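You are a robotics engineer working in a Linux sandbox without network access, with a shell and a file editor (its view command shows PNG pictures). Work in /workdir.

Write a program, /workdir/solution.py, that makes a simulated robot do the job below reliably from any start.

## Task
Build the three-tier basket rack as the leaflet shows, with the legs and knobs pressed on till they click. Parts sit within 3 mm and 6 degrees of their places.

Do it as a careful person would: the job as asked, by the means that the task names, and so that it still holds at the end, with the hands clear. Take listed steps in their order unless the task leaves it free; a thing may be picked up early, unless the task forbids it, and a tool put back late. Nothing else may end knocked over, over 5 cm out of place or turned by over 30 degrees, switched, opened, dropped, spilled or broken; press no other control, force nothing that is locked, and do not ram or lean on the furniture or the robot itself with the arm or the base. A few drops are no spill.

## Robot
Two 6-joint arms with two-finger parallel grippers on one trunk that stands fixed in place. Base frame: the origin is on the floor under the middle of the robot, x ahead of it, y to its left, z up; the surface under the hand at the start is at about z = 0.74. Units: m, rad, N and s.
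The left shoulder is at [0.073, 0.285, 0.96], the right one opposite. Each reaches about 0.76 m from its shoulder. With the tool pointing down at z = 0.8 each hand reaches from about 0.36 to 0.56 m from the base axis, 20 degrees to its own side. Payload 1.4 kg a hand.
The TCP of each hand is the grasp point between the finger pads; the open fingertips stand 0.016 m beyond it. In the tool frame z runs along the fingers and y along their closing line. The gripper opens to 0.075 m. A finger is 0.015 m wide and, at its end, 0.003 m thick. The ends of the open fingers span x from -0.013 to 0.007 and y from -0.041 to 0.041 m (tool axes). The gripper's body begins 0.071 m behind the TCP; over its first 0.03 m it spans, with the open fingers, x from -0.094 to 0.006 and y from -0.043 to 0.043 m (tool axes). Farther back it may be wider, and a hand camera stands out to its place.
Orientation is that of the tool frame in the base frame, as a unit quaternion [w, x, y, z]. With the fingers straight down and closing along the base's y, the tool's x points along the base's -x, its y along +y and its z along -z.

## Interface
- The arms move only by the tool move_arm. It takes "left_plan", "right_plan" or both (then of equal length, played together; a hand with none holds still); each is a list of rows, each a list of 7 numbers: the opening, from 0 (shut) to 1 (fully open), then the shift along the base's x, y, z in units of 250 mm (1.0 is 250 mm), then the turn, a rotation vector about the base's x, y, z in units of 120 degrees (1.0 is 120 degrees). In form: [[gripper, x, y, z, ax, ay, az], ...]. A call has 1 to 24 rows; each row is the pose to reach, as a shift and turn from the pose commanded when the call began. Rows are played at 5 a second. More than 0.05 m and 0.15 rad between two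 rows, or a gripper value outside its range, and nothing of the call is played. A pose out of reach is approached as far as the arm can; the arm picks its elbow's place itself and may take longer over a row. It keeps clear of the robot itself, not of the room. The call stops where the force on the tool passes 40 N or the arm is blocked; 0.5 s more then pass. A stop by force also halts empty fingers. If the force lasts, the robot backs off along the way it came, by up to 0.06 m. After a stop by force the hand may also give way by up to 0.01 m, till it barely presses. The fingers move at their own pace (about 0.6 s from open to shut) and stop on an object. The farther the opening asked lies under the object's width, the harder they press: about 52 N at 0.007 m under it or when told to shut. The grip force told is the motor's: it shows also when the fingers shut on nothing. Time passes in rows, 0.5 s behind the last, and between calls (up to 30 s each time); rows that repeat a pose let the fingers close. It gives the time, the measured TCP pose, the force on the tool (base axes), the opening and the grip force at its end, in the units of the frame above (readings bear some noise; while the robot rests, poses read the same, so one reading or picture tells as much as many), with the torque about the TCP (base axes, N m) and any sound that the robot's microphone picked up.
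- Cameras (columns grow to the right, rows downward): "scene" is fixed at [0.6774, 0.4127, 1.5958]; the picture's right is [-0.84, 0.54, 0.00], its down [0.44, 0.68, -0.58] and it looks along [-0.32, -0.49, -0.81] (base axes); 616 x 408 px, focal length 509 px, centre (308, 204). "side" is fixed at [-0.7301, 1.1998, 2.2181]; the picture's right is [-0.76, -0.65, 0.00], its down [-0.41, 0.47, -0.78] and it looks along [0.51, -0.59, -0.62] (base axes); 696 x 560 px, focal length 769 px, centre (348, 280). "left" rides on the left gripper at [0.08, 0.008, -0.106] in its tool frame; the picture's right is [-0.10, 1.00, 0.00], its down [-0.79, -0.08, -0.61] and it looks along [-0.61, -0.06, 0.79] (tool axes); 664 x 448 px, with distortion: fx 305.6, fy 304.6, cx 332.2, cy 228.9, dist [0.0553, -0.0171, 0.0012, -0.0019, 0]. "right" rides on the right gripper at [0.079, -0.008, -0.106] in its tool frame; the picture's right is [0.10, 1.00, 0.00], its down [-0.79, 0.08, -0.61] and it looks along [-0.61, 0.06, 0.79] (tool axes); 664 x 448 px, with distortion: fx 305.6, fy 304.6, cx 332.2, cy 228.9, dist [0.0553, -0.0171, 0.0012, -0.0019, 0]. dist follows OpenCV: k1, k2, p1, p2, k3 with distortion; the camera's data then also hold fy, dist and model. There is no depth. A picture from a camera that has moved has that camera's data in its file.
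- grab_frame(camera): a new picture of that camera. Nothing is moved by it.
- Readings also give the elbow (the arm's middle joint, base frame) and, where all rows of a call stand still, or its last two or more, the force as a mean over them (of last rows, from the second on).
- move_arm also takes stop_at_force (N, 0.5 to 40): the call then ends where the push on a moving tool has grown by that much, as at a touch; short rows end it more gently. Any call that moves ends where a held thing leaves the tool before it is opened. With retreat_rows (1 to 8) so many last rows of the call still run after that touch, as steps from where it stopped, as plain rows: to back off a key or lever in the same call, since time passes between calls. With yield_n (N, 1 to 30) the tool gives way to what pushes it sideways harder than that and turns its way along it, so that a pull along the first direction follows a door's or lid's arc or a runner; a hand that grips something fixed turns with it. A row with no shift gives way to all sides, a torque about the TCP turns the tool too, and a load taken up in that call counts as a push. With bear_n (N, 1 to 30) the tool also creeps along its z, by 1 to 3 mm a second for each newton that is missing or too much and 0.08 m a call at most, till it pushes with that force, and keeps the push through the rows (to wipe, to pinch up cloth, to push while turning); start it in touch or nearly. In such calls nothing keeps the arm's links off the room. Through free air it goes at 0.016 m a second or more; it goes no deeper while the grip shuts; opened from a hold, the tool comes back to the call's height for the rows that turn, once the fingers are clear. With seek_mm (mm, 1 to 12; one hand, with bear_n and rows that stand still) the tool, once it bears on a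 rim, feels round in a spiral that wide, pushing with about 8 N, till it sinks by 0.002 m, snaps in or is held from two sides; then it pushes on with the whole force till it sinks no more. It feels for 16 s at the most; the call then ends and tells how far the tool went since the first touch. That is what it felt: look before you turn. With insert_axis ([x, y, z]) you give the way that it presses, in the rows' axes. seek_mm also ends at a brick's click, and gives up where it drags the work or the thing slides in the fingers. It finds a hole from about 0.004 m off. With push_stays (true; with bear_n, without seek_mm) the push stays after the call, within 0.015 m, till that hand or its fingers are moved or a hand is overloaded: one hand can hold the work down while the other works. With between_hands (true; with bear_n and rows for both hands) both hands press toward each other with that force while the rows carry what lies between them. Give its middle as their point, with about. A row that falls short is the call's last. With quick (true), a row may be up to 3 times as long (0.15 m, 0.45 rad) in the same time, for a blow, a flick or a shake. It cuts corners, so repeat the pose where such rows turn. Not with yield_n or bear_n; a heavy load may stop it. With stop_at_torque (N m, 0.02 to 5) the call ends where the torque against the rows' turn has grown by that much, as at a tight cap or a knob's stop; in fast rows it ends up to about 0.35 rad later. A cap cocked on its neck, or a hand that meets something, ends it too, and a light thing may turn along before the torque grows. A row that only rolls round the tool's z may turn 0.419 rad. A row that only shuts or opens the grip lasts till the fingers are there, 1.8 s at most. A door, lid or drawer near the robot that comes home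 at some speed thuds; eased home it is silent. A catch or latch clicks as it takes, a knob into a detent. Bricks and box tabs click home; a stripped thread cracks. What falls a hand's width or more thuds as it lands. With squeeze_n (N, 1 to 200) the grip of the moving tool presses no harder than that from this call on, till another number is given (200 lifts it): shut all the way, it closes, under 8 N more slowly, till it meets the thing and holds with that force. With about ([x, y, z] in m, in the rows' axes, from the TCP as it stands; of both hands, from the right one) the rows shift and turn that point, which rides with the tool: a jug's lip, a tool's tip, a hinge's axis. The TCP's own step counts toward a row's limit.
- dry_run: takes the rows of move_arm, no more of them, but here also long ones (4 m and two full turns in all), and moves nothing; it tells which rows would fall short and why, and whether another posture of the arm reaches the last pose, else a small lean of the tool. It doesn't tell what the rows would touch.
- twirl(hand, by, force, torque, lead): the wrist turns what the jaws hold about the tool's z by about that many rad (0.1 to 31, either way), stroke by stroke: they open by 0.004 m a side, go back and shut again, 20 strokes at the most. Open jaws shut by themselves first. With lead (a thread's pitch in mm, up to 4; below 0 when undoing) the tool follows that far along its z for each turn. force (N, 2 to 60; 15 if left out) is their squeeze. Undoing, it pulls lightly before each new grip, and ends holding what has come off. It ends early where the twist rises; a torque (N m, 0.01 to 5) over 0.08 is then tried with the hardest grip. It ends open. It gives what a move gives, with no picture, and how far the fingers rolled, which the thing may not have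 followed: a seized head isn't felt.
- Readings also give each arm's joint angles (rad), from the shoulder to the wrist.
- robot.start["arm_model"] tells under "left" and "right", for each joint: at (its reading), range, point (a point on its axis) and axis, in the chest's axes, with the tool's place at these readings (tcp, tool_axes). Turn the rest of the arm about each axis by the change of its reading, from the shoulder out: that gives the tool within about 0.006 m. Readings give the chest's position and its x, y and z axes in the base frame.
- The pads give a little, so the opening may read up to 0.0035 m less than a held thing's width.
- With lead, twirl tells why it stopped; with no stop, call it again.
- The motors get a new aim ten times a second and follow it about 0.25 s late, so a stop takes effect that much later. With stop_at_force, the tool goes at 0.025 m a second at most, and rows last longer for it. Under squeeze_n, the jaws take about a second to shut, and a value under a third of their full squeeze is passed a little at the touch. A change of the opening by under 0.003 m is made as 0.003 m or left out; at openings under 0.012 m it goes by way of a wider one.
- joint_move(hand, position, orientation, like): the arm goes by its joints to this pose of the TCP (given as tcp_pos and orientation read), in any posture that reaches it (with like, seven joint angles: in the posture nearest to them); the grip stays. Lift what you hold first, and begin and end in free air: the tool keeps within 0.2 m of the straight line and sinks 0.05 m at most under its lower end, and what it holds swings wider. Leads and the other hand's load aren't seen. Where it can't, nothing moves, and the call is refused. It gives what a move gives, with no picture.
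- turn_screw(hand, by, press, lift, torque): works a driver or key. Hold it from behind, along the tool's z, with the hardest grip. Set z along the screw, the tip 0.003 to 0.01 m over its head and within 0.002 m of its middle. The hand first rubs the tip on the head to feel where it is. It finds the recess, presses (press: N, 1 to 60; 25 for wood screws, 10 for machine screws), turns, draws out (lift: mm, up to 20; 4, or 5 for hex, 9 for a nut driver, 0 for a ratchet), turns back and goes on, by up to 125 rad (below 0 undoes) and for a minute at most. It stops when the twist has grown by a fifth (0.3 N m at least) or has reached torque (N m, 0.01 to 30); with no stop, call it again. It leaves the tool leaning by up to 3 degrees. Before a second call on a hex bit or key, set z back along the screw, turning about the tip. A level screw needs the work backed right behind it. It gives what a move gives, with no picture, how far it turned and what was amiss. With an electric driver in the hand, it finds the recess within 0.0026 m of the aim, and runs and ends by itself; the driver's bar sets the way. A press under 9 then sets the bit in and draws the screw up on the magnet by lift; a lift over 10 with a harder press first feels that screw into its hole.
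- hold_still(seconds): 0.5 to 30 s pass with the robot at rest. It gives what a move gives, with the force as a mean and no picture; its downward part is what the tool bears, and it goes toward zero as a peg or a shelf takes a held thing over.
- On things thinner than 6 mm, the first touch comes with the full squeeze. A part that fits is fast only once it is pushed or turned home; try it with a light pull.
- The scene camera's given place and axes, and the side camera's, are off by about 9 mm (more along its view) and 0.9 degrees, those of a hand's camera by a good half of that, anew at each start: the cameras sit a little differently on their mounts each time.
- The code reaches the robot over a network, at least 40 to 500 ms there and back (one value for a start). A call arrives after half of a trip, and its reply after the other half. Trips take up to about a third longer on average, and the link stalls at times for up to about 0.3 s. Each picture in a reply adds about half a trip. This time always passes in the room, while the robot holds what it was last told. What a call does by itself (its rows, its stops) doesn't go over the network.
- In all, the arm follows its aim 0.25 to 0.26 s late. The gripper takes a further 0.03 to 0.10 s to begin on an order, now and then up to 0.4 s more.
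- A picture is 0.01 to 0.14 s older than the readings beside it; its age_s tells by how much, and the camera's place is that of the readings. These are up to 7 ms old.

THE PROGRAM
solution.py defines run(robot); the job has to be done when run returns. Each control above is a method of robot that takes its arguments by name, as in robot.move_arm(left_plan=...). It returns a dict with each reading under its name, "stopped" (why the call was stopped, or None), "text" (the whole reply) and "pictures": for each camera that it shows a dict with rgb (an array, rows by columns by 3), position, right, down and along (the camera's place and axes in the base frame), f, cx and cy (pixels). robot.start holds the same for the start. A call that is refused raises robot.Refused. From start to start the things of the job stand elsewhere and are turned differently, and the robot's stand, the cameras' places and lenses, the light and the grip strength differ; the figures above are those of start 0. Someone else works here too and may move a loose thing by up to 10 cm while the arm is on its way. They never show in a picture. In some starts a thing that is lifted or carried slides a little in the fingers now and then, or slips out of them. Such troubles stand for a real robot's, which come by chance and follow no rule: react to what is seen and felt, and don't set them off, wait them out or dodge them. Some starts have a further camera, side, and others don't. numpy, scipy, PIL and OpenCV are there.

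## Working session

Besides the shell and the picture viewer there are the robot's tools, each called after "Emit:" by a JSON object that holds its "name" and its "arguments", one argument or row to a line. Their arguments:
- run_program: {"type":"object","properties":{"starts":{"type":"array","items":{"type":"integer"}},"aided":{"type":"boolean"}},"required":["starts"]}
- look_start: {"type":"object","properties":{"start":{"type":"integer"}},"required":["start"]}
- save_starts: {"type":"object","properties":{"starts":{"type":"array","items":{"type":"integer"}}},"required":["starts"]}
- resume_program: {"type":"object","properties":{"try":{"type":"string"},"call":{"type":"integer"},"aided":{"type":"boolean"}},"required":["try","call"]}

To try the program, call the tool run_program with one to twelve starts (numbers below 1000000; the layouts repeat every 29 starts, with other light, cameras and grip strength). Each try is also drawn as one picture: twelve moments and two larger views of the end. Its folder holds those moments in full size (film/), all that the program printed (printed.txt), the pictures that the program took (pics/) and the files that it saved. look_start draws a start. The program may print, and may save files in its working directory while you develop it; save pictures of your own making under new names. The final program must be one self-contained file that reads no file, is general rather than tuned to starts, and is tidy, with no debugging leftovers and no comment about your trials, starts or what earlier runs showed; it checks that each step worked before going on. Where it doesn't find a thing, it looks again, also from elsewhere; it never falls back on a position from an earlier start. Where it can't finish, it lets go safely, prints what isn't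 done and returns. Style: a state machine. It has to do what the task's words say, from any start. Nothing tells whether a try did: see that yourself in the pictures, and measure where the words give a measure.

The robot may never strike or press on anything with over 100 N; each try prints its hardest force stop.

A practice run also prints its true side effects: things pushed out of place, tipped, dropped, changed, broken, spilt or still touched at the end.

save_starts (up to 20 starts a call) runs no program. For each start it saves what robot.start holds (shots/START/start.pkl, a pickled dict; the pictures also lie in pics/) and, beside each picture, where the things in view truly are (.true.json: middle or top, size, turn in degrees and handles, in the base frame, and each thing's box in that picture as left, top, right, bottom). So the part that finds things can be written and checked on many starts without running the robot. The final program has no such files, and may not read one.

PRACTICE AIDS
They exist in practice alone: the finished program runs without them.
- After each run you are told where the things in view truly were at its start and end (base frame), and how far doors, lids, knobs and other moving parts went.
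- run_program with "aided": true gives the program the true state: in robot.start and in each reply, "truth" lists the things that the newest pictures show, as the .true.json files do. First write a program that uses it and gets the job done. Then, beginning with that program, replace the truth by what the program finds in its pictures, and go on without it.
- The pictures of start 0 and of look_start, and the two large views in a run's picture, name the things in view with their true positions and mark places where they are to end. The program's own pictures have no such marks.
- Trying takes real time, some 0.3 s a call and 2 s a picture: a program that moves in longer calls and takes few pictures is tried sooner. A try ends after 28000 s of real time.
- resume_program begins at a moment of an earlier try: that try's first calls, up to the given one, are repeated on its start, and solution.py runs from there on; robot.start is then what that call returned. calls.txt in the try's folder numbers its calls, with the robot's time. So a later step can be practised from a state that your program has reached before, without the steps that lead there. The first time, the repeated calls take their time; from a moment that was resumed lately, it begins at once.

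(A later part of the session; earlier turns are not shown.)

```bash
cd /workdir && cat src/d_vision.py src/e_arm.py
```

```text
# ---------------------------------------------------------------- vision

class Node:
    """A pose, given in its parent's axes or, without a parent, in the base frame."""

    def __init__(self, place, parent=None):
        self.place, self.parent = place, parent

    def world(self):
        return self.place if self.parent is None else self.parent.world() @ self.place

    def chain(self):
        return [self] + (self.parent.chain() if self.parent else [])

    def attach(self, parent):
        world = self.world()
        self.place, self.parent = world if parent is None else inv(parent.world()) @ world, parent


class Body(Node):
    """A shape of one colour at a pose."""

    def __init__(self, shape, colour, place, parent=None):
        super().__init__(place, parent)
        self.shape, self.colour = shape, colour


def sample(image, pixels):
    pixels = pixels.astype(np.float32)
    return cv2.remap(image, pixels[..., 0], pixels[..., 1], cv2.INTER_LINEAR, borderMode=cv2.BORDER_REPLICATE)


def disc(radius):
    return cv2.getStructuringElement(cv2.MORPH_ELLIPSE, (2 * radius + 1, 2 * radius + 1))


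def camera_pose(picture):
    axes = np.array([picture["right"], picture["down"], picture["along"]]).T
    return pose(picture["position"], Rotation.from_matrix(axes).as_matrix())


class View(Node):
    """One picture with its camera's pose and lens."""

    def __init__(self, picture, place, parent=None):
        super().__init__(place, parent)
        self.rgb = np.asarray(picture["rgb"], np.float32)
        self.height, self.width = self.rgb.shape[:2]
        self.focus = np.array([picture["f"], picture.get("fy", picture["f"])])
        self.centre = np.array([picture["cx"], picture["cy"]]) - 0.5
        self.lens = np.array(picture.get("dist", np.zeros(5)))
        self.open = np.ones((self.height, self.width), np.float32)
        self.table = np.array([150.0, 147.0, 128.0], np.float32)
        self.maps = {}

    def project(self, points):
        """Pixels of points given in the camera's axes."""
        z = np.maximum(points[..., 2], 1e-3)
        x, y = np.clip(points[..., 0] / z, -1.6, 1.6), np.clip(points[..., 1] / z, -1.6, 1.6)
        k1, k2, p1, p2, _ = self.lens
        r2 = x * x + y * y
        k = 1 + k1 * r2 + k2 * r2 * r2
        return np.stack([x * k + 2 * p1 * x * y + p2 * (r2 + 2 * x * x),
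                         y * k + p1 * (r2 + 2 * y * y) + 2 * p2 * x * y], -1) * self.focus + self.centre

    def ray(self, pixel):
        """The direction, in the base frame, in which a pixel looks."""
        d = np.append((pixel - self.centre) / self.focus, 1.0)
        for _ in range(4):
            d[:2] += (pixel - self.project(d)) / self.focus
        return self.world()[:3, :3] @ d

    def shown(self, points):
        """Pixels of points given in the camera's axes, and which of them lie in the free part of the picture."""
        pixels = self.project(points)
        ok = (points[..., 2] > 0.015) & (pixels > 3).all(-1) & (pixels < [self.width - 4, self.height - 4]).all(-1)
        at = pixels[ok].round().astype(int)
        ok[ok] = self.open[at[:, 1], at[:, 0]] > 0
        return pixels, ok

    def silhouette(self, shape, place, scale=1.0, origin=(0, 0), size=None):
        """The mask that a shape at a pose in the base frame covers, in a scaled window of the picture."""
        mask = np.zeros(size or (self.height, self.width), np.uint8)
        points = apply(inv(self.world()) @ place, shape.corners)
        pixels = ((self.project(points) - origin + 0.5) * scale - 0.5) * 16
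        start = 0
        for piece in shape.pieces:
            part = slice(start, start + len(piece))
            start += len(piece)
            if points[part, 2].max() > 0.015:
                cv2.fillConvexPoly(mask, cv2.convexHull(pixels[part].astype(np.int32)), 1, cv2.LINE_8, 4)
        return mask

    def cover(self, bodies, margin):
        """Leave out what these bodies hide."""
        for body in bodies:
            self.open[cv2.dilate(self.silhouette(body.shape, body.world()), disc(margin)) > 0] = 0

    def cover_balls(self, centres, radii):
        for centre, radius in zip(apply(inv(self.world()), centres), radii):
            sin = min(radius / np.linalg.norm(centre), 0.99)
            rim = ring(0, 0, math.sqrt(1 - sin * sin), sin) @ turn_onto(EZ, centre).T
            if rim[:, 2].max() > 0.5:
                cv2.fillConvexPoly(self.open, cv2.convexHull(self.project(rim).astype(np.int32)), 0)

    def point_at(self, pixel, z):
        """Where a pixel's ray meets the level z, or None."""
        eye, ray = self.world()[:3, 3], self.ray(np.asarray(pixel, float))
        return eye + ray * (z - eye[2]) / ray[2] if ray[2] * (z - eye[2]) > 1e-3 else None

    def table_colour(self):
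        """The most common colour where the bench should be, or None if too little of it shows."""
        x, y = np.meshgrid(np.arange(0.26, 0.62, 0.005), np.arange(-0.5, 0.4, 0.005))
        grid = np.stack([x.ravel(), y.ravel(), np.full(x.size, TABLE)], 1)
        pixels, ok = self.shown(apply(inv(self.world()), grid))
        if ok.sum() < 800:
            return None
        colours = np.log(sample(cv2.GaussianBlur(self.rgb, (0, 0), 1), pixels[ok][None])[0] + 3)
        hues = colours - colours.mean(1, keepdims=True)
        hue = np.array([0.05, 0.04, -0.09])
        for limit in (0.15, 0.08, 0.04, 0.03):
            near = np.linalg.norm(hues - hue, axis=1) < limit
            if near.sum() < 300:
                return None
            hue = np.median(hues[near], 0)
        return np.exp(np.median(colours[near], 0)) - 3

    def channels(self):
        """Light, blueness and redness, all 0 for the bench's colour, and the first two for the bench nearby."""
        if "channels" not in self.maps:
            r, g, b = cv2.split(np.log(cv2.GaussianBlur(self.rgb, (0, 0), 0.8) / self.table + 0.06) - 0.058)
            light, blue, red = (r + g + b) / 3, b - (r + g) / 2, r - g
            small = [cv2.resize(c, None, fx=0.25, fy=0.25, interpolation=cv2.INTER_AREA)
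                     for c in (light, blue, red, self.open)]
            local = [np.zeros_like(small[0])] * 2
            for limit in (0.045, 0.03, 0.022):
                bench = ((np.abs(small[1] - local[1]) < limit) & (np.abs(small[2]) < 0.04) & (small[3] > 0.9)
                         & (np.abs(small[0] - local[0]) < 8 * limit)).astype(np.float32)
                weight = cv2.GaussianBlur(bench, (0, 0), 6) + 0.02
                local = [cv2.GaussianBlur(c * bench, (0, 0), 6) / weight for c in small[:2]]
            self.maps["channels"] = [light, blue, red] + [cv2.resize(c, (self.width, self.height)) for c in local]
        return self.maps["channels"]

    def likeness(self, colour):
        """For each pixel, from -1 to 1, how much it looks like that colour; 0 where it is covered."""
        if colour not in self.maps:
            light, blue, red, local_light, local_blue = self.channels()
            tests = COLOURS[colour](light, blue, red, light - local_light, blue - local_blue)
            like = np.clip(np.minimum.reduce(tests), -1, 1)
            if colour in HOLED:
                _, labels, stats, _ = cv2.connectedComponentsWithStats((like < 0.3).astype(np.uint8), connectivity=4)
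                like[(stats[:, 4] < 150)[labels]] = 1
            self.maps[colour] = like
        return self.maps[colour] * self.open

    def edge_field(self):
        """For each pixel, the way that an edge nearby runs: its strength times cosine and sine of twice its angle."""
        gx, gy = (cv2.Sobel(cv2.GaussianBlur(self.rgb, (0, 0), 0.7), cv2.CV_32F, *order) / 8 for order in ((1, 0), (0, 1)))
        field = np.dstack([(gx * gx - gy * gy).sum(2), 2 * (gx * gy).sum(2)])
        return cv2.GaussianBlur(field * (self.open / (np.linalg.norm(field, axis=2) + 50))[..., None], (0, 0), 1.2)

    def scan(self, body, node, nudges, spread):
        """Move the node that a body rides on by the likely nudge that lays most of its edges on the picture's."""
        relative = inv(self.world()) @ body.world()
        points, tangents = body.shape.in_sight(inv(relative)[:3, 3])
        along = unit(self.project(apply(relative, points + 1e-4 * tangents)) - self.project(apply(relative, points)))
        ways = np.stack([along[:, 1] ** 2 - along[:, 0] ** 2, -2 * along[:, 0] * along[:, 1]], 1)
        places = poses(node.place[:3, 3] + nudges[:, :3], Rotation.from_rotvec(nudges[:, 3:]).as_matrix() @ node.place[:3, :3])
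        cameras = inv(self.world()) @ node.world() @ inv(node.place) @ places @ inv(node.world()) @ body.world()
        field, scores = self.edge_field(), []
        for chunk in np.array_split(cameras, len(cameras) // 1000 + 1):
            pixels = self.project(points @ np.swapaxes(chunk[:, :3, :3], 1, 2) + chunk[:, None, :3, 3])
            scores.append((sample(field, pixels) * ways).sum(2).mean(1))
        node.place = places[(np.concatenate(scores) - 0.02 * np.log1p(((nudges / spread) ** 2).sum(1))).argmax()]

    def may_hide(self, body, behind):
        a, b = (apply(x.world(), x.shape.middle) - self.world()[:3, 3] for x in (body, behind))
        halves = [math.asin(min(x.shape.radius / math.sqrt(v @ v), 1)) for x, v in ((body, a), (behind, b))]
        return a @ b > math.cos(sum(halves)) * math.sqrt((a @ a) * (b @ b))

    def outline(self, body, others):
        """The body's visible edge points: in its own axes, as pixels, their outward normals, and which are outline."""
        relative = inv(self.world()) @ body.world()
        eye = inv(relative)[:3, 3]
        points, tangents = body.shape.in_sight(eye)
        ok = self.shown(apply(relative, points))[1]
        points, tangents = points[ok], tangents[ok]
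        rays = points - eye
        aside = unit(cross(rays, tangents)) * (1.5 / self.focus[0] * np.linalg.norm(rays, axis=1))[:, None]
        free, free_back = np.isinf(body.shape.hit(eye, rays + aside)), np.isinf(body.shape.hit(eye, rays - aside))
        aside[free_back] *= -1
        ok = np.ones(len(points), bool)
        for other in others:
            if other is not body and self.may_hide(other, body):
                into = inv(other.world()) @ body.world()
                for k in (-1.5, 1.5):
                    ok &= other.shape.hit(apply(into, eye), (rays + k * aside) @ into[:3, :3].T) > 1
        points, tangents, aside = points[ok], tangents[ok], aside[ok]
        pixels = self.project(apply(relative, points))
        normals = unit(self.project(apply(relative, points + 1e-4 * tangents)) - pixels)[:, ::-1] * [-1, 1]
        normals *= np.sign((normals * (self.project(apply(relative, points + aside)) - pixels)).sum(1))[:, None]
        return points, pixels, normals, (free ^ free_back)[ok]

    def colour_edges(self, colour, pixels, normals, reach):
        """Along each normal: how far out the colour ends, and a weight."""
        steps = np.arange(-reach - 4.0, reach + 4.1)
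        line = pixels[:, None] + normals[:, None] * steps[:, None]
        inside = (line > 0).all(-1) & (line < [self.width - 1, self.height - 1]).all(-1)
        total = np.cumsum(sample(self.likeness(colour), line) * inside, 1)
        score = np.minimum(total[:, 4:-4] - total[:, :-8], total[:, 4:-4] - total[:, 8:]) / 4
        steps = steps[4:-4] + 0.5
        best = (score - 0.3 * np.abs(steps) / reach).argmax(1)
        return steps[best], 1.0 * (score[np.arange(len(best)), best] > 0.3)

    def sharp_edges(self, pixels, normals, reach):
        """Along each normal: how far out the strongest nearby edge lies, and a weight."""
        steps = np.arange(-reach - 1, reach + 1.1, 0.5)
        line = pixels[:, None] + normals[:, None] * steps[:, None]
        along = (normals[:, ::-1] * [-1, 1])[:, None]
        colours = sum(sample(self.rgb, line + k * along) for k in (-1, 0, 1)) / 3
        slope, steps = np.linalg.norm(colours[:, 2:] - colours[:, :-2], axis=2), steps[1:-1]
        peak = (slope[:, 1:-1] >= slope[:, 2:]) & (slope[:, 1:-1] > slope[:, :-2])
        best = (slope[:, 1:-1] * peak * np.exp(-0.5 * (steps[1:-1] / reach) ** 2)).argmax(1)
        rows = np.arange(len(best))
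        before, top, after = (slope[rows, best + k] for k in range(3))
        shift = np.clip(0.25 * (before - after) / np.minimum(before - 2 * top + after, -1e-6), -0.5, 0.5)
        return steps[best + 1] + shift, np.clip(top / 30, 0, 1) * (peak[rows, best] & (top > 8))


class Match:
    """A body's edges in one view, and where the picture has them."""

    def __init__(self, view, body, others, coarse):
        self.view, self.body, self.coarse = view, body, coarse
        self.points, _, self.normals, self.outer = view.outline(body, others)
        if coarse:
            self.points, self.normals, self.outer = (a[self.outer] for a in (self.points, self.normals, self.outer))
        self.found = self.weights = None

    def in_camera(self):
        return apply(inv(self.view.world()) @ self.body.world(), self.points)

    def search(self, reach):
        pixels = self.view.project(self.in_camera())
        if self.coarse:
            offsets, weights = self.view.colour_edges(self.body.colour, pixels, self.normals, reach)
        else:
            offsets, weights = self.view.sharp_edges(pixels, self.normals, reach)
        self.found, self.weights = pixels + self.normals * offsets[:, None], weights * np.where(self.outer, 1, 0.5)

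    def errors(self):
        return ((self.found - self.view.project(self.in_camera())) * self.normals).sum(1)

    def slopes(self, free):
        """How each edge point moves along its normal with a nudge of each free node."""
        seen, world = self.in_camera(), apply(self.body.world(), self.points)
        pull = np.c_[self.normals, -(self.normals * seen[:, :2]).sum(1) / seen[:, 2]]
        pull = (pull * (self.view.focus[0] / seen[:, 2:])) @ self.view.world()[:3, :3].T
        slopes = np.zeros((len(seen), len(free), 6))
        for k, node in enumerate(free):
            sign = (node in self.body.chain()) - (node in self.view.chain())
            if sign:
                axes = node.parent.world()[:3, :3] if node.parent else np.eye(3)
                slopes[:, k] = sign * np.c_[pull @ axes, cross(world - node.world()[:3, 3], pull) @ axes]
        return slopes.reshape(len(seen), -1)


class Fit:
    """Moves the free nodes ({node: six standard deviations}) till the bodies' edges lie on the pictures' edges."""

    def __init__(self, views, free, bodies, others=(), reach=8):
        self.free, self.priors = list(free), [node.place for node in free]
        self.stiffness = 1 / np.concatenate([np.asarray(free[node], float) for node in free]) ** 2
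        self.information = np.diag(self.stiffness)
        stages = [(r, r) for r in (30, 20, 12, 7, 4) if r <= reach] + [(2.5, 2), (1.5, 1.5)]
        for stage in stages:
            self.matches = [Match(view, body, list(bodies) + list(others), stage[0] > 3)
                            for view in views for body in bodies]
            self.matches = [m for m in self.matches if len(m.points)]
            for r in stage:
                for match in self.matches:
                    match.search(r)
                for share in (0.8, 0.6, 0.5) if r > 3 else (0.5, 0.4, 0.3):
                    self.step(r * share, 1 / max(r / 2, 1) ** 2)

    def step(self, scale, trust):
        self.information = np.diag(self.stiffness)
        push = -self.stiffness * np.concatenate([gap(n.place, p) for n, p in zip(self.free, self.priors)])
        for match in self.matches:
            errors, slopes = match.errors(), match.slopes(self.free)
            weights = trust * match.weights / (1 + (errors / scale) ** 2) ** 2
            self.information += slopes.T @ (slopes * weights[:, None])
            push += slopes.T @ (weights * errors)
        for node, d in zip(self.free, np.linalg.solve(self.information, push).reshape(-1, 6)):
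            node.place = nudge(node.place, d)

    def undo(self):
        for node, prior in zip(self.free, self.priors):
            node.place = prior

    def support(self, body, inner=False):
        """How many of the body's outline (or inner edge) points show, and the share of them that lies on an edge."""
        hits = [((np.abs(m.errors()) < 0.9) & (m.weights > 0))[m.outer != inner]
                for m in self.matches if m.body is body]
        hits = np.concatenate(hits + [[]])
        return len(hits), float(hits.mean()) if len(hits) else 0.0

    def spread(self, node):
        """The covariance of a free node's pose."""
        k = 6 * self.free.index(node)
        return np.linalg.inv(self.information)[k:k + 6, k:k + 6]


# ---------------------------------------------------------------- the arms

OPEN = 0.075
# What parts the true tool from the motors' readings: six joint offsets, the sag of two wrist joints, the shift and
# lean of the arm's foot, and the shift of the TCP. These are the values expected before anything has been seen.
FAULT_MEAN = np.array([0, 6, 0, 0, 0, 0, 10, 4.5, 0, 0, 0, 0, -14, 0, 0, 0]) * 1e-3
FAULT_SPREAD = np.array([5, 7, 5, 40, 22, 30, 3, 2, 8, 4, 3, 4, 5, 1, 0.5, 1]) * 1e-3
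JOINT_PLAY = np.array([2.2, 0.8, 0.8, 1.2, 1.0, 0.8]) * 1e-3
STIFFNESS = np.array([80.0, 80.0, 80.0, 10.0, 10.0, 10.0])
FRICTION = np.array([4, 14, 9, 11, 7, 6]) * 1e-3
SAG = np.array([0, 4, -3, 5.5, 0, 0]) * 1e-3


def hand_balls():
    """Balls (x, y, z, radius, side) that fill the gripper; those with a side ride on that finger."""
    balls = []
    for z, step in ((13.2, 3.5), (9, 4.5), (4, 6), (-2, 7), (-10, 8), (-20, 10), (-32, 13), (-46, 17), (-60, 22)):
        back, front, inner, outer = (np.interp(z, FINGER[:, 0], FINGER[:, k]) for k in range(1, 5))
        radius = max((outer - inner) / 2, 1.6) + max(0.0, -z - 15) * 0.06
        for x in np.linspace(back + radius * 0.7, front - radius * 0.7, round((front - back - radius) / step) + 1):
            balls += [(x, side * (inner + radius), z, radius, side) for side in (-1, 1)]
    balls += [(x, y, -84, 23, 0) for x in (-80, -56, -32, -8) for y in (-29, 0, 29)]
    balls += [(-44, 0, z, 42, 0) for z in (-110, -140, -175)]
    balls += [(-80, 0, -112, 25, 0), (82, 0, -110, 28, 0), (50, 0, -116, 16, 0), (28, 0, -118, 16, 0), (6, 0, -120, 16, 0)]
    return np.array(balls) * [MM, MM, MM, MM, 1]


HAND = hand_balls()
LINK_RADII = np.array([52, 52, 52, 48, 48, 48, 50, 60, 54, 54]) * MM
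NO_LOAD = np.zeros((0, 3))


def gripper_balls(tools, opening):
    """Centres of the gripper's balls for an array of tool poses."""
    centres = HAND[:, :3] + np.multiply.outer(np.multiply.outer(opening, HAND[:, 4]) / 2, EY)
    return centres @ np.swapaxes(tools[..., :3, :3], -1, -2) + tools[..., None, :3, 3]


class Arm:
    """One arm. Its angles are azimuth, three pitches, swing and roll: R = Rz Ry Ry Ry Rx Rz."""

    def __init__(self, side, start):
        self.side = side
        model, real = start["arm_model"][side], [0, 1, 3, 4, 5, 6]
        chest = np.array(start["chest position"])
        point, axis = np.array(model["point"])[real] + chest, unit(np.array(model["axis"], float)[real])
        tool = pose(np.array(model["tcp"]) + chest, Rotation.from_matrix(np.array(model["tool_axes"]).T).as_matrix())
        hub = point[5] + axis[5] * ((point[4] - point[5]) @ axis[5])
        self.foot = np.append(point[0, :2], point[1, 2])
        self.lengths = np.linalg.norm(np.diff([self.foot, point[1], point[2], point[3], hub], axis=0), axis=1)
        self.offset = tool[:3, :3].T @ (tool[:3, 3] - hub)
        self.faults = FAULT_MEAN.copy()
        at = self.plain_angles(tool, self.offset)[0]
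        signs = np.sign((self.jacobian(at)[3:].T * axis).sum(1))
        spans = np.array(model["range"])[real] - np.array(model["at"])[real][:, None]
        self.limits = np.sort(at[:, None] + signs[:, None] * spans, axis=1)
        self.read(start)
        self.aim = self.q.copy()
        self.opening = self.width
        self.trim, self.sag = np.eye(4), SAG
        self.trail, self.adrift = np.array([self.q]), False
        self.node = Node(self.tool(self.q))
        self.pinch = Node(np.eye(4), self.node)
        self.mount = self.held = self.grasp = self.other = None
        out = np.sign(self.foot[1])
        self.parking = self.solve(pose((0.29, out * 0.34, 1.07), turns(out * 0.17, 2) @ turns(2.95, 1)))[0]

    def read(self, reply):
        self.reading = quaternion_pose(reply[self.side + "_tcp_pos"], reply[self.side + "_orientation"])
        self.q = self.plain_angles(self.reading, self.offset)[0]
        self.width = reply[self.side + "_grip_width"]
        self.force = np.array(reply[self.side + "_force"])

    def plain_frames(self, q, offset):
        """Shoulder, elbow, wrist and hub points, the wrist's axes and the tool's pose, for an array of angles."""
        out = np.stack([np.cos(q[..., 0]), np.sin(q[..., 0]), np.zeros_like(q[..., 0])], -1)
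        points = [self.foot + self.lengths[0] * out]
        pitches = np.cumsum(q[..., 1:4], -1)
        for k in range(3):
            pitch = pitches[..., k, None]
            points.append(points[-1] + self.lengths[k + 1] * (np.sin(pitch) * out + np.cos(pitch) * EZ))
        wrist = turns(q[..., 0], 2) @ turns(pitches[..., 2], 1)
        axes = wrist @ turns(q[..., 4], 0) @ turns(q[..., 5], 2)
        return points, wrist, poses(points[-1] + axes @ offset, axes)

    def plain_angles(self, tools, offset):
        """Angles for an array of tool poses, and how far the elbow could still stretch."""
        hub = tools[..., :3, 3] - tools[..., :3, :3] @ offset - self.foot
        azimuth = np.arctan2(hub[..., 1], hub[..., 0])
        m = turns(-azimuth, 2) @ tools[..., :3, :3]
        pitch = np.arctan2(m[..., 0, 2], m[..., 2, 2]) % (2 * math.pi)
        near, upper, fore, link = self.lengths
        x = np.hypot(hub[..., 0], hub[..., 1]) - near - link * np.sin(pitch)
        z = hub[..., 2] - link * np.cos(pitch)
        elbow = np.arccos(np.clip((x * x + z * z - upper ** 2 - fore ** 2) / (2 * upper * fore), -1, 1))
        shoulder = np.arctan2(x, z) - np.arctan2(fore * np.sin(elbow), upper + fore * np.cos(elbow))
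        return np.stack([azimuth, shoulder, elbow, pitch - shoulder - elbow, -np.arcsin(np.clip(m[..., 1, 2], -1, 1)),
                         np.arctan2(m[..., 1, 0], m[..., 1, 1])], -1), upper + fore - np.hypot(x, z)

    def commanded(self, q):
        return self.plain_frames(q, self.offset)[2]

    def bend(self, q):
        """How far the links stand from what the motors read."""
        pitch = q[..., 1:4].sum(-1)
        bend = np.zeros(q.shape) + self.faults[:6]
        bend[..., 3] += self.faults[6] * np.sin(pitch)
        bend[..., 4] += self.faults[7] * np.sin(q[..., 4]) * np.cos(pitch)
        return bend

    def stand(self):
        lean = rot(np.append(self.faults[11:13], 0))
        return pose(self.foot + self.faults[8:11] - lean @ self.foot, lean)

    def tool(self, q):
        """Where the tool truly is at these motor angles."""
        return self.stand() @ self.plain_frames(q + self.bend(q), self.offset + self.faults[13:])[2]

    def solve(self, tools):
        """Motor angles for an array of true tool poses, and their least distance from a limit."""
        q, stretch = self.plain_angles(inv(self.stand()) @ tools, self.offset + self.faults[13:])
        q = q - self.bend(q)
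        return q, np.minimum(np.minimum(self.slack(q), stretch * 25), 1.3 - np.abs(q[..., 4]))

    def jacobian(self, q, point=None):
        points, wrist, tool = self.plain_frames(q, self.offset)
        axes = np.stack([np.zeros_like(points[0]) + EZ] + [wrist[..., 1]] * 3 + [wrist[..., 0], tool[..., :3, 2]], -2)
        origins = np.stack([np.zeros_like(points[0]) + self.foot] + points + points[-1:], -2)
        levers = (tool[..., :3, 3] if point is None else point)[..., None, :] - origins
        return np.swapaxes(np.concatenate([cross(axes, levers), axes], -1), -1, -2)

    def pushing(self, q, point, force):
        """How far beyond these angles the motors must aim for the arm to push with a force at a point."""
        return force @ self.jacobian(q, point)[..., :3, :] / STIFFNESS

    def friction(self, q):
        """How far beyond a joint its motor must aim before it moves; the shoulder's grows with the reach."""
        reach = np.linalg.norm((self.plain_frames(q, self.offset)[0][3] - self.foot)[:2])
        return FRICTION + [0, 0.03 * (reach - 0.33), 0, 0, 0, 0]

    def slack(self, q):
        return np.minimum(q - self.limits[:, 0], self.limits[:, 1] - q).min(-1)

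    def balls(self, q, opening, load=NO_LOAD):
        """Centres and radii of the balls that fill the arm and its load (points in tool axes) for an array of angles."""
        (shoulder, elbow, wrist, hub), axes, tool = self.plain_frames(q + self.bend(q), self.offset + self.faults[13:])
        links = [hub - 0.05 * axes[..., 0], wrist - 0.025 * axes[..., 0]]
        links += [wrist + (elbow - wrist) * f for f in (0, 0.2, 0.4, 0.6, 0.8, 1)]
        links += [elbow + (shoulder - elbow) * f for f in (0.25, 0.5)]
        carried = load @ np.swapaxes(tool[..., :3, :3], -1, -2) + tool[..., None, :3, 3]
        centres = np.concatenate([gripper_balls(tool, opening), np.stack(links, -2), carried], -2)
        return apply(self.stand(), centres), np.concatenate([HAND[:, 3], LINK_RADII, np.zeros(len(load))])

    def load(self):
        return apply(self.pinch.place @ self.held.place, self.held.kind.skin) if self.held else NO_LOAD

    def update(self):
        self.node.place = self.trim @ self.tool(self.q)

    def angles(self, tool):
        """Motor angles for a tool pose near the place that the camera last looked at."""
        return self.solve(inv(self.trim) @ tool)[0]

    def fingers(self):
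        return [Body(FINGERS[side], "black", pose(side * self.width / 2 * EY), self.node) for side in (-1, 1)]

    def gripper(self):
        return self.fingers() + [Body(PALM, "black", np.eye(4), self.node)]


def calibrate(arms, sightings):
    """Fit the arms' faults to sightings (arm, angles, thing, its pose in the tool's axes, covariance there) of things
    that stand still on the bench. Returns the things' poses."""
    things = list(dict.fromkeys(s[2] for s in sightings))
    size = len(FAULT_MEAN)
    x = np.concatenate([arm.faults for arm in arms] + [np.zeros(3 * len(things))])
    roots = []
    for arm, q, thing, seen, covariance in sightings:
        world = arm.tool(q) @ seen
        k = size * len(arms) + 3 * things.index(thing)
        x[k:k + 3] = world[0, 3], world[1, 3], yaw_of(world)
        turn = np.kron(np.eye(2), arm.tool(q)[:3, :3])
        play = arm.jacobian(q, world[:3, 3]) * JOINT_PLAY
        floor = np.diag([0.3 * MM] * 3 + [0.1 * DEG] * 3) ** 2
        roots.append(np.linalg.inv(np.linalg.cholesky(3 * turn @ covariance @ turn.T + play @ play.T + floor)))

    def errors(x):
        for k, arm in enumerate(arms):
            arm.faults = x[size * k:size * (k + 1)]
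        flats = x[size * len(arms):].reshape(-1, 3)
        places = {thing: flat_pose(f[0], f[1], TABLE, f[2]) for thing, f in zip(things, flats)}
        misses = [gap(arm.tool(q) @ seen, places[thing]) for arm, q, thing, seen, _ in sightings]
        for miss in misses:
            miss[5] = wrap(miss[5], math.pi)
        misses = [root @ miss for root, miss in zip(roots, misses)]
        return np.concatenate(misses + [(arm.faults - FAULT_MEAN) / FAULT_SPREAD for arm in arms]), places

    slopes = None
    for k, scale in enumerate((1e3, 30, 15, 8, 5, 4, 4)):
        e = errors(x)[0]
        if k in (0, 2):
            slopes = np.array([(errors(x + 1e-6 * d)[0] - e) / 1e-6 for d in np.eye(len(x))]).T
        weights = np.ones(len(e))
        n = 6 * len(sightings)
        weights[:n] = np.repeat(1 / (1 + (e[:n].reshape(-1, 6) ** 2).sum(1) / scale ** 2), 6)
        x = x - np.linalg.solve(slopes.T @ (slopes * weights[:, None]), slopes.T @ (weights * e))
    return errors(x)[1]
```

```bash
cd /workdir && cat src/f_kinds.py src/g_find.py src/h_world.py
```

```text
# ---------------------------------------------------------------- what can be done with each kind of part

class Grasp:
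    """A pinch: the tool's pose in the part's axes, the width between the pads, and how much it is disliked."""

    def __init__(self, tool, width, cost):
        self.tool, self.width, self.cost = tool, width, cost
        self.opening = min(width + 16 * MM, OPEN)


class Kind:
    """A kind of part. It looks the same after `fold` turns about its z; `downs` are the sides that it can rest on;
    `pinches` are (point, closing direction, width, cost) in mm, the point being where the pads' middles go."""

    def __init__(self, name, shape, fold, downs, pinches=(), depths=(3,)):
        self.name, self.shape, self.fold = name, shape, fold
        self.spins = poses(np.zeros(3), turns(np.arange(fold) * 2 * math.pi / fold, 2))
        self.rests = []
        for down in downs:
            axes = turn_onto(unit(np.array(down, float) + [1e-9, 0, 0]), -EZ)
            corners = shape.corners @ axes.T
            self.rests.append(pose(-(axes @ shape.middle) * [1, 1, 0] - corners[:, 2].min() * EZ, axes))
        self.skin = self.thinned(shape.edges(np.array([1.0, 0.5, 0.2]))[0], shape.radius / 9)
        self.grasps = [grasp for pinch in pinches for grasp in self.around(*pinch, depths)]
        self.tools = np.array([grasp.tool for grasp in self.grasps]).reshape(-1, 4, 4)
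        self.costs = np.array([grasp.cost for grasp in self.grasps])

    @staticmethod
    def thinned(points, spacing):
        return points[np.unique((points / spacing).round(), axis=0, return_index=True)[1]]

    def around(self, point, closing, width, cost, depths):
        """The grasps of one pinch from all the directions in which the open hand is clear of the part."""
        grasps = []
        for flip in (1,) if self.fold > 2 else (1, -1):
            y = flip * np.array(closing, float)
            for angle in np.arange(0, 360, 10) * DEG:
                z = rot(y * angle) @ -EZ if abs(y[2]) < 0.5 else rot(y * angle) @ EX
                axes = np.stack([cross(y, z), y, z], 1)
                for depth in depths:
                    tool = pose((point - axes @ [-2.0, 0, depth]) * MM, axes)
                    grasp = Grasp(tool, width * MM, cost + 0.03 * max(depth, 0))
                    tools = np.array([tool, tool @ pose(-0.012 * EZ), tool, tool])
                    openings = [grasp.opening, grasp.opening, grasp.width + 8 * MM, grasp.width + 3 * MM]
                    balls = gripper_balls(tools, np.array(openings))
                    room = self.shape.distance(balls.reshape(-1, 3)).reshape(4, -1) - HAND[:, 3]
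                    if room[:3].min() > 2.5 * MM and room[3].min() > 0.5 * MM and room[0, HAND[:, 2] < -0.025].min() > 6 * MM:
                        grasps.append(grasp)
        return grasps

    def level(self, place, like):
        """The pose, shifted and turned in the plane from like, that is nearest to place."""
        turn = rot(EZ * gap(place, like)[5])
        shift = (apply(place, self.shape.middle) - apply(like, self.shape.middle)) * [1, 1, 0]
        middle = apply(like, self.shape.middle)
        return pose(middle + shift - turn @ middle, turn) @ like

    def nearest_spin(self, place, like):
        """The pose that looks the same as place and is turned least from like."""
        if self.fold > 2:
            return pose(place[:3, 3], turn_onto(like[:3, 2], place[:3, 2]) @ like[:3, :3])
        options = place @ self.spins
        return options[(options[:, :3, :3] * like[:3, :3]).sum((1, 2)).argmax()]


BASKET = Kind("basket", basket_shape(), 2, [-EZ, EZ],
              [((93, y, 30), EX, 3, 0.2 + abs(y) / 60) for y in (-30, 0, 30)]
              + [((x, 63, 30), EY, 3, abs(x) / 100) for x in (-58, -32, 32, 58)])
DIVIDER = Kind("divider", divider_shape(), 2, [EY],
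               [((0, 0, 34), EY, 3, 0), ((0, 0, 12), EY, 3, 0.5), ((0, 0, 23), EZ, 46, 1)]
               + [((42, 0, 17), EZ, 34, 1), ((42, 0, 20), EY, 3, 1)], (3, 10.5))
LEG = Kind("leg", leg_shape(), 36, [EX, -EZ], [((0, 0, z), EY, 20, 0.1 * (z < 15)) for z in (11, 19, 30, 41, 50)], (2, 7, 10.5))
KNOB = Kind("knob", knob_shape(), 36, [-EZ, EX, EZ], [((0, 0, z), EY, 21.6, 0) for z in (6, 10, 13)], (2, 6.5))
CUP = Kind("cup", cup_shape(), 1, [-EZ, EX, -EX, -EY, (0, 26, -7), (0, -8, 33)],
           [((0, -2, 25), EX, 58, 0), ((0, -16.5, 26), EY, 3, 0.1), ((0, -2, 11), EX, 58, 0.3), ((0, 0, 12), EY, 36, 0.3)])
HOLDER = Kind("holder", holder_shape(), 2, [-EZ])
POSTS = np.array([(x, y, 41.5) for x in (-90, 90) for y in (-60, 60)]) * MM
FLOOR = 5.9 * MM
KIT = [(BASKET, "green", 1), (BASKET, "yellow", 1), (BASKET, "red", 1), (HOLDER, "wood", 1), (CUP, "blue", 2),
       (DIVIDER, "white", 3), (LEG, "white", 8), (KNOB, "black", 4)]


class Part(Body):
    """A thing of the kit that has been found."""

    def __init__(self, kind, colour, place, parent=None):
        super().__init__(kind.shape, colour, place, parent)
        self.kind = kind
        self.built = False
        self.score = self.credits = 0.0
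        self.distance = 1.0
        self.contents = [Part(DIVIDER, "white", pose((0, y * MM, 8 * MM)), self) for y in (-36, 0, 36) if kind is HOLDER]

    def credit(self, score):
        self.credits += max(score - 0.7, 0)

    def trust(self):
        """How sure it is that the part is there, from all the pictures that bore it out."""
        return 9.0 if self.built else self.parent.trust() if isinstance(self.parent, Part) else self.credits

    def middle(self):
        return apply(self.world(), self.shape.middle)


# ---------------------------------------------------------------- finding parts in a picture

BENCH_LOW, BENCH_HIGH = np.array([0.19, -0.78]), np.array([0.87, 0.62])


def loose(shift, turn, lift=0.7 * MM, lean=0.2 * DEG):
    """Standard deviations of a pose that is free mostly in the plane."""
    return np.array([shift, shift, lift, lean, lean, turn])


class Evidence:
    """How well one picture bears out a body at its pose."""

    def __init__(self, view, body, others):
        match = Match(view, body, others, False)
        self.shown = self.edges = self.fill = self.spill = self.score = 0.0
        if match.outer.sum() < 12:
            return
        relative = inv(view.world()) @ body.world()
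        self.shown = len(match.points) / max(len(body.shape.in_sight(inv(relative)[:3, 3])[0]), 1)
        match.search(1.5)
        self.edges = np.average((np.abs(match.errors()) < 1.0) & (match.weights > 0), weights=0.4 + 0.6 * match.outer)
        pixels, normals = view.project(match.in_camera())[match.outer], match.normals[match.outer]
        like = view.likeness(body.colour)
        self.fill = (sample(like, pixels[:, None] - normals[:, None] * [[2], [3.5], [5]]) > 0).any(1).mean()
        self.spill = (sample(like, pixels[:, None] + normals[:, None] * [[2.5], [4]]) > 0.3).all(1).mean()
        self.score = 0.6 * self.edges + 0.4 * self.fill - 0.5 * self.spill


def unexplained(view, colour, known):
    """The likeness to a colour, without what the known bodies account for or may hide."""
    like = view.likeness(colour)
    for body in known:
        mask = view.silhouette(body.shape, body.world())
        if body.colour == colour:
            like[cv2.dilate(mask, disc(3)) > 0] = 0
        else:
            like[(mask > 0) & (like < 0)] *= 0.3
    return like


class Blob:
    """A patch of one colour, in a window of the picture that is scaled to suit a kind of part."""

    def __init__(self, view, kind, like, mask, floor):
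        self.view, self.kind, self.floor = view, kind, floor
        self.centre = np.array([columns.mean(), rows.mean()])
        self.point = view.point_at(self.centre, floor + min(kind.shape.middle[2], 0.02))
        if self.point is None or (self.point[:2] < BENCH_LOW).any() or (self.point[:2] > BENCH_HIGH).any():
            self.point = None
            return
        seen = apply(inv(view.world()), self.point)
        reach = kind.shape.radius * view.focus[0] * np.linalg.norm(seen) / seen[2] ** 2
        self.scale, self.rim = min(1.0, 36 / reach), disc(int(min(reach, 36) / 6) + 1)
        self.area = len(rows) * self.scale ** 2
        self.low = np.array([columns.min(), rows.min()]) - 1.5 * reach
        size = ((np.array([columns.max(), rows.max()]) + 1.5 * reach - self.low) * self.scale).astype(int)
        near = np.where(cv2.dilate(mask, disc(3)) > 0, like, np.minimum(like, 0))
        to_window = np.c_[np.eye(2) * self.scale, (0.5 - self.low) * self.scale - 0.5]
        self.like, self.unlike = (cv2.warpAffine(cv2.blur(np.maximum(sign * near, 0), (round(1 / self.scale),) * 2),
                                                 to_window, tuple(int(n) for n in size)) for sign in (1, -1))

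    def drawn(self, place):
        return self.view.silhouette(self.kind.shape, place, self.scale, self.low, self.like.shape)

    def slid(self, place, start, end):
        """The pose slid along its floor as from one pixel to another."""
        start, end = (self.view.point_at(pixel, self.point[2]) for pixel in (start, end))
        return None if start is None or end is None else pose(end - start) @ place

    def guess(self, rest, yaw):
        """The pose of this rest and yaw whose silhouette overlaps the patch best, and that overlap."""
        place = flat_pose(self.point[0], self.point[1], self.floor, yaw) @ rest
        for _ in range(2):
            mask = self.drawn(place)
            m = cv2.moments(mask * (self.like + self.unlike + 0.05))
            if m["m00"] < 3 or self.area < 0.15 * m["m00"]:
                return 0.0, place
            centre = self.low + np.array([m["m10"], m["m01"]]) / m["m00"] / self.scale
            place = self.slid(place, centre, self.centre)
            if place is None:
                return 0.0, place
        mask = self.drawn(place)
        wide = cv2.dilate(mask, self.rim)
        x, y, w, h = cv2.boundingRect(wide)
        if w < 3:
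            return 0.0, place
        mask, wide = (a[y:y + h, x:x + w].astype(np.float32) for a in (mask, wide))
        inside, wrong, whole = (cv2.matchTemplate(a, b, cv2.TM_CCORR)
                                for a, b in ((self.like, mask), (self.unlike, mask), (self.like, wide)))
        overlap = inside / (whole + wrong + 0.2 * (mask.sum() - inside - wrong) + 1)
        _, best, _, at = cv2.minMaxLoc(overlap)
        place = self.slid(place, self.centre, self.centre + (np.array(at) - [x, y]) / self.scale)
        return (0.0 if place is None else best), place

    def guesses(self, rests):
        if self.point is None:
            return []
        return [self.guess(rest, yaw) for rest in rests
                for yaw in np.arange(0, 2 * math.pi / (self.kind.fold if abs(rest[2, 2]) > 0.99 else 1), 15 * DEG)]


def settle_on(view, part, others, reach, free=None):
    """Fit a part to a picture and say how well it agrees."""
    Fit([view], {part: loose(0.01, 0.2) if free is None else free}, [part] + part.contents, others, reach)
    return Evidence(view, part, others + part.contents)


def floor_under(view, mask, known):
    """The level of the basket's floor, or else the bench, on which a patch of the picture lies."""
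    pixel, floors = np.argwhere(mask).mean(0)[::-1], [TABLE]
    for basket in known:
        if basket.kind is BASKET and basket.world()[2, 2] > 0.99:
            floor = basket.world()[2, 3] + FLOOR
            point = view.point_at(pixel, floor + 8 * MM)
            if point is not None and (np.abs(apply(inv(basket.world()), point)[:2]) < POSTS[-1, :2]).all():
                floors.append(floor)
    return max(floors)


def find(view, kind, colour, known, rests=None, free=None, least=0.7):
    """The parts of a kind that a picture shows besides the known bodies, best first."""
    found = []
    like = unexplained(view, colour, known)
    if kind is HOLDER:
        like = np.maximum(like, cv2.morphologyEx(np.minimum(like, 1), cv2.MORPH_CLOSE, disc(14)))
    solid = cv2.morphologyEx((like > 0.3).astype(np.uint8), cv2.MORPH_CLOSE, disc(1))
    count, labels, stats, _ = cv2.connectedComponentsWithStats(solid)
    blobs = [(labels == k).astype(np.uint8) for k in range(1, count) if stats[k, 4] > 40]
    while blobs:
        blob = blobs.pop()
        floor = TABLE if kind in (BASKET, HOLDER) else floor_under(view, blob, known)
        options = Blob(view, kind, like, blob, floor).guesses(rests or kind.rests)
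        options.sort(key=lambda option: -option[0])
        tried, best = [], None
        for score, place in options:
            if score < max(0.4, options[0][0] - 0.15) or len(tried) == 4:
                break
            if any(abs(place[2, 3] - t[2, 3]) < MM and np.linalg.norm(gap(kind.nearest_spin(place, t), t)[3:]) < 0.45
                   for t in tried):
                continue
            tried.append(place)
            part = Part(kind, colour, place)
            seen = settle_on(view, part, known + found, 12 if kind.shape.radius > 0.04 else 7, free)
            part.score = seen.score - 0.1 * (1 - seen.shown) - 0.06 * (abs(place[2, 2] - kind.rests[0][2, 2]) > 0.1)
            if seen.shown > 0.4 and part.score > (best.score if best else least):
                part.distance = np.linalg.norm(part.middle() - view.world()[:3, 3]) / seen.shown ** 0.5
                part.place, best = kind.level(part.place, place) if free is None else part.place, part
        if best:
            found.append(best)
            taken = cv2.dilate(view.silhouette(kind.shape, best.place), disc(2)) > 0
            like[taken] = 0
            if (blob[taken] > 0).any() and blob[~taken].sum() > 0.25 * blob[taken].sum():
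                blobs.append(blob * ~taken)
    return sorted(found, key=lambda part: -part.score)


# ---------------------------------------------------------------- what is known of the bench

CELL = 0.01
CELLS = np.stack(np.meshgrid(*(np.arange(low, high + CELL / 2, CELL) for low, high in zip(BENCH_LOW, BENCH_HIGH)),
                             TABLE + CELL * np.arange(19), indexing="ij"), -1)
FAR = 0.04
WALL = 0.025


class World:
    """The parts found so far, the bench's near and right edges (a wall stands just beyond the right one), and the space
    over the bench that no camera has yet seen to be empty."""

    def __init__(self, arms):
        self.arms = arms
        self.parts, self.ghosts = [], []
        self.unknown = np.ones(CELLS.shape[:3], bool)
        self.cleanness = np.zeros(CELLS.shape[:2])
        self.near, self.right = 0.385, -0.48
        self.field = None

    def bodies(self):
        return [body for part in self.parts for body in [part] + part.contents]

    def standing(self):
        """The bodies that no hand holds."""
        return [body for body in self.bodies() if all(body is not arm.held for arm in self.arms)]

    def remove(self, part):
        for group in [self.parts] + [other.contents for other in self.parts]:
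            if part in group:
                group.remove(part)

    def carve(self, view):
        """Whatever lies between the camera and the bench or a known part is empty."""
        bench, known = (view.likeness("bench") > 0).astype(np.uint8), np.zeros(view.open.shape, np.uint8)
        for body in self.standing():
            if body.middle()[2] < TABLE + 0.06:
                known |= cv2.dilate(view.silhouette(body.shape, body.world()), disc(3))
        plain = cv2.morphologyEx(bench | (view.likeness("yellow") > 0), cv2.MORPH_OPEN, disc(2))
        plain = cv2.morphologyEx(plain | known, cv2.MORPH_CLOSE, disc(4))
        ok, at, _ = self.steeply_seen(view, CELLS[self.unknown])
        ok[ok] = plain[at] > 0
        self.unknown[self.unknown] = ~ok
        self.field = None
        ok, at, ranges = self.steeply_seen(view, CELLS[:, :, 0])
        to_dirt = cv2.distanceTransform(bench | known | (view.open == 0), cv2.DIST_L2, 3)[at] * ranges / view.focus[0]
        votes = np.where(to_dirt < 0.7 * CELL, -1.5, np.where(known[at], 0.2, 1)) * np.minimum(0.35 / ranges, 1) ** 2
        self.cleanness[ok] = np.clip(self.cleanness[ok] + votes, -1, 1.4)
        top = ndimage.binary_opening(~self.unknown[:, :, 0] & (self.cleanness > 0), np.ones((3, 3)))
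        self.near = min([0.385] + list(CELLS[top.sum(1) > 14, 0, 0, 0] - CELL))
        self.right = min([-0.48] + list(CELLS[0, top.sum(0) > 6, 0, 1] - CELL))

    @staticmethod
    def steeply_seen(view, points):
        """Which points a picture shows from above, and their pixels and ranges."""
        eye = view.world()[:3, 3]
        pixels, ok = view.shown(apply(inv(view.world()), points))
        ranges = np.linalg.norm(points - eye, axis=-1)
        ok &= eye[2] - points[..., 2] > 0.35 * ranges
        return ok, tuple(pixels[ok].round().astype(int).T[::-1]), ranges[ok]

    def foreign(self, points):
        """How far points lie from anything unknown that stands on the bench."""
        if self.field is None:
            solid = np.logical_and.accumulate(self.unknown, 2)
            solid[..., :2] &= solid[..., 2:3]
            solid = ndimage.binary_opening(solid, np.ones((2, 2, 1)))
            solid[(CELLS[..., 0] < self.near + 0.025) | (CELLS[..., 1] < self.right + 0.025)] = False
            padded = np.pad(solid, ((10, 10), (10, 10), (0, 10)))
            self.field = (ndimage.distance_transform_edt(~padded) - ndimage.distance_transform_edt(padded)) * CELL
        index = (points - CELLS[0, 0, 0]) / CELL + [10, 10, 0]
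        return ndimage.map_coordinates(self.field, index.T, order=1, mode="nearest") - 0.4 * CELL

    @staticmethod
    def under(points):
        """The index of the bench's cell under each point."""
        index = np.clip(((points[..., :2] - BENCH_LOW) / CELL).round().astype(int), 0, np.array(CELLS.shape[:2]) - 1)
        return index[..., 0], index[..., 1]

    def bare(self, points):
        """Whether the bench has been seen under each point."""
        return ~self.unknown[:, :, 0][self.under(points)]

    def clean(self, points):
        """Whether not even a thin thing, such as a cable, lies under each point."""
        return self.cleanness[self.under(points)] > 0

    def room(self, centres, radii, skip=(), other=None):
        """For each set of balls, how far it is from touching anything or the other set, up to FAR."""
        points, sizes = centres.reshape(-1, 3), np.broadcast_to(radii, centres.shape[:-1]).ravel()
        room = np.minimum.reduce([self.foreign(points), points[:, 2] - TABLE, points[:, 1] - self.right + WALL])
        room = np.minimum(room - sizes, FAR)
        near = (points[:, 0] - sizes < TRUNK.high[0] + FAR) & (sizes < 0.053)
        room[near] = np.minimum(room[near], TRUNK.distance(points[near]) - sizes[near] - 5 * MM)
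        low, high = points.min(0) - sizes.max() - FAR, points.max(0) + sizes.max() + FAR
        for body in self.standing() + self.ghosts:
            middle = body.middle()
            if body in skip or (middle + body.shape.radius < low).any() or (middle - body.shape.radius > high).any():
                continue
            local = apply(inv(body.world()), points)
            near = np.maximum(body.shape.low - local, local - body.shape.high).max(1) - sizes < room
            room[near] = np.minimum(room[near], body.shape.distance(local[near]) - sizes[near])
        if other:
            room = np.minimum(room, ball_room(points, *other) - sizes)
        return room.reshape(centres.shape[:-1]).min(-1)


def ball_room(points, centres, radii):
    """How far each point lies outside all of these balls."""
    room = np.full(len(points), 1.0)
    near = np.flatnonzero(((points > centres.min(0) - 0.15) & (points < centres.max(0) + 0.15)).all(1))
    for chunk in np.array_split(near, len(near) // 4000 + 1):
        room[chunk] = (cdist(points[chunk], centres) - radii).min(1)
    return room
```

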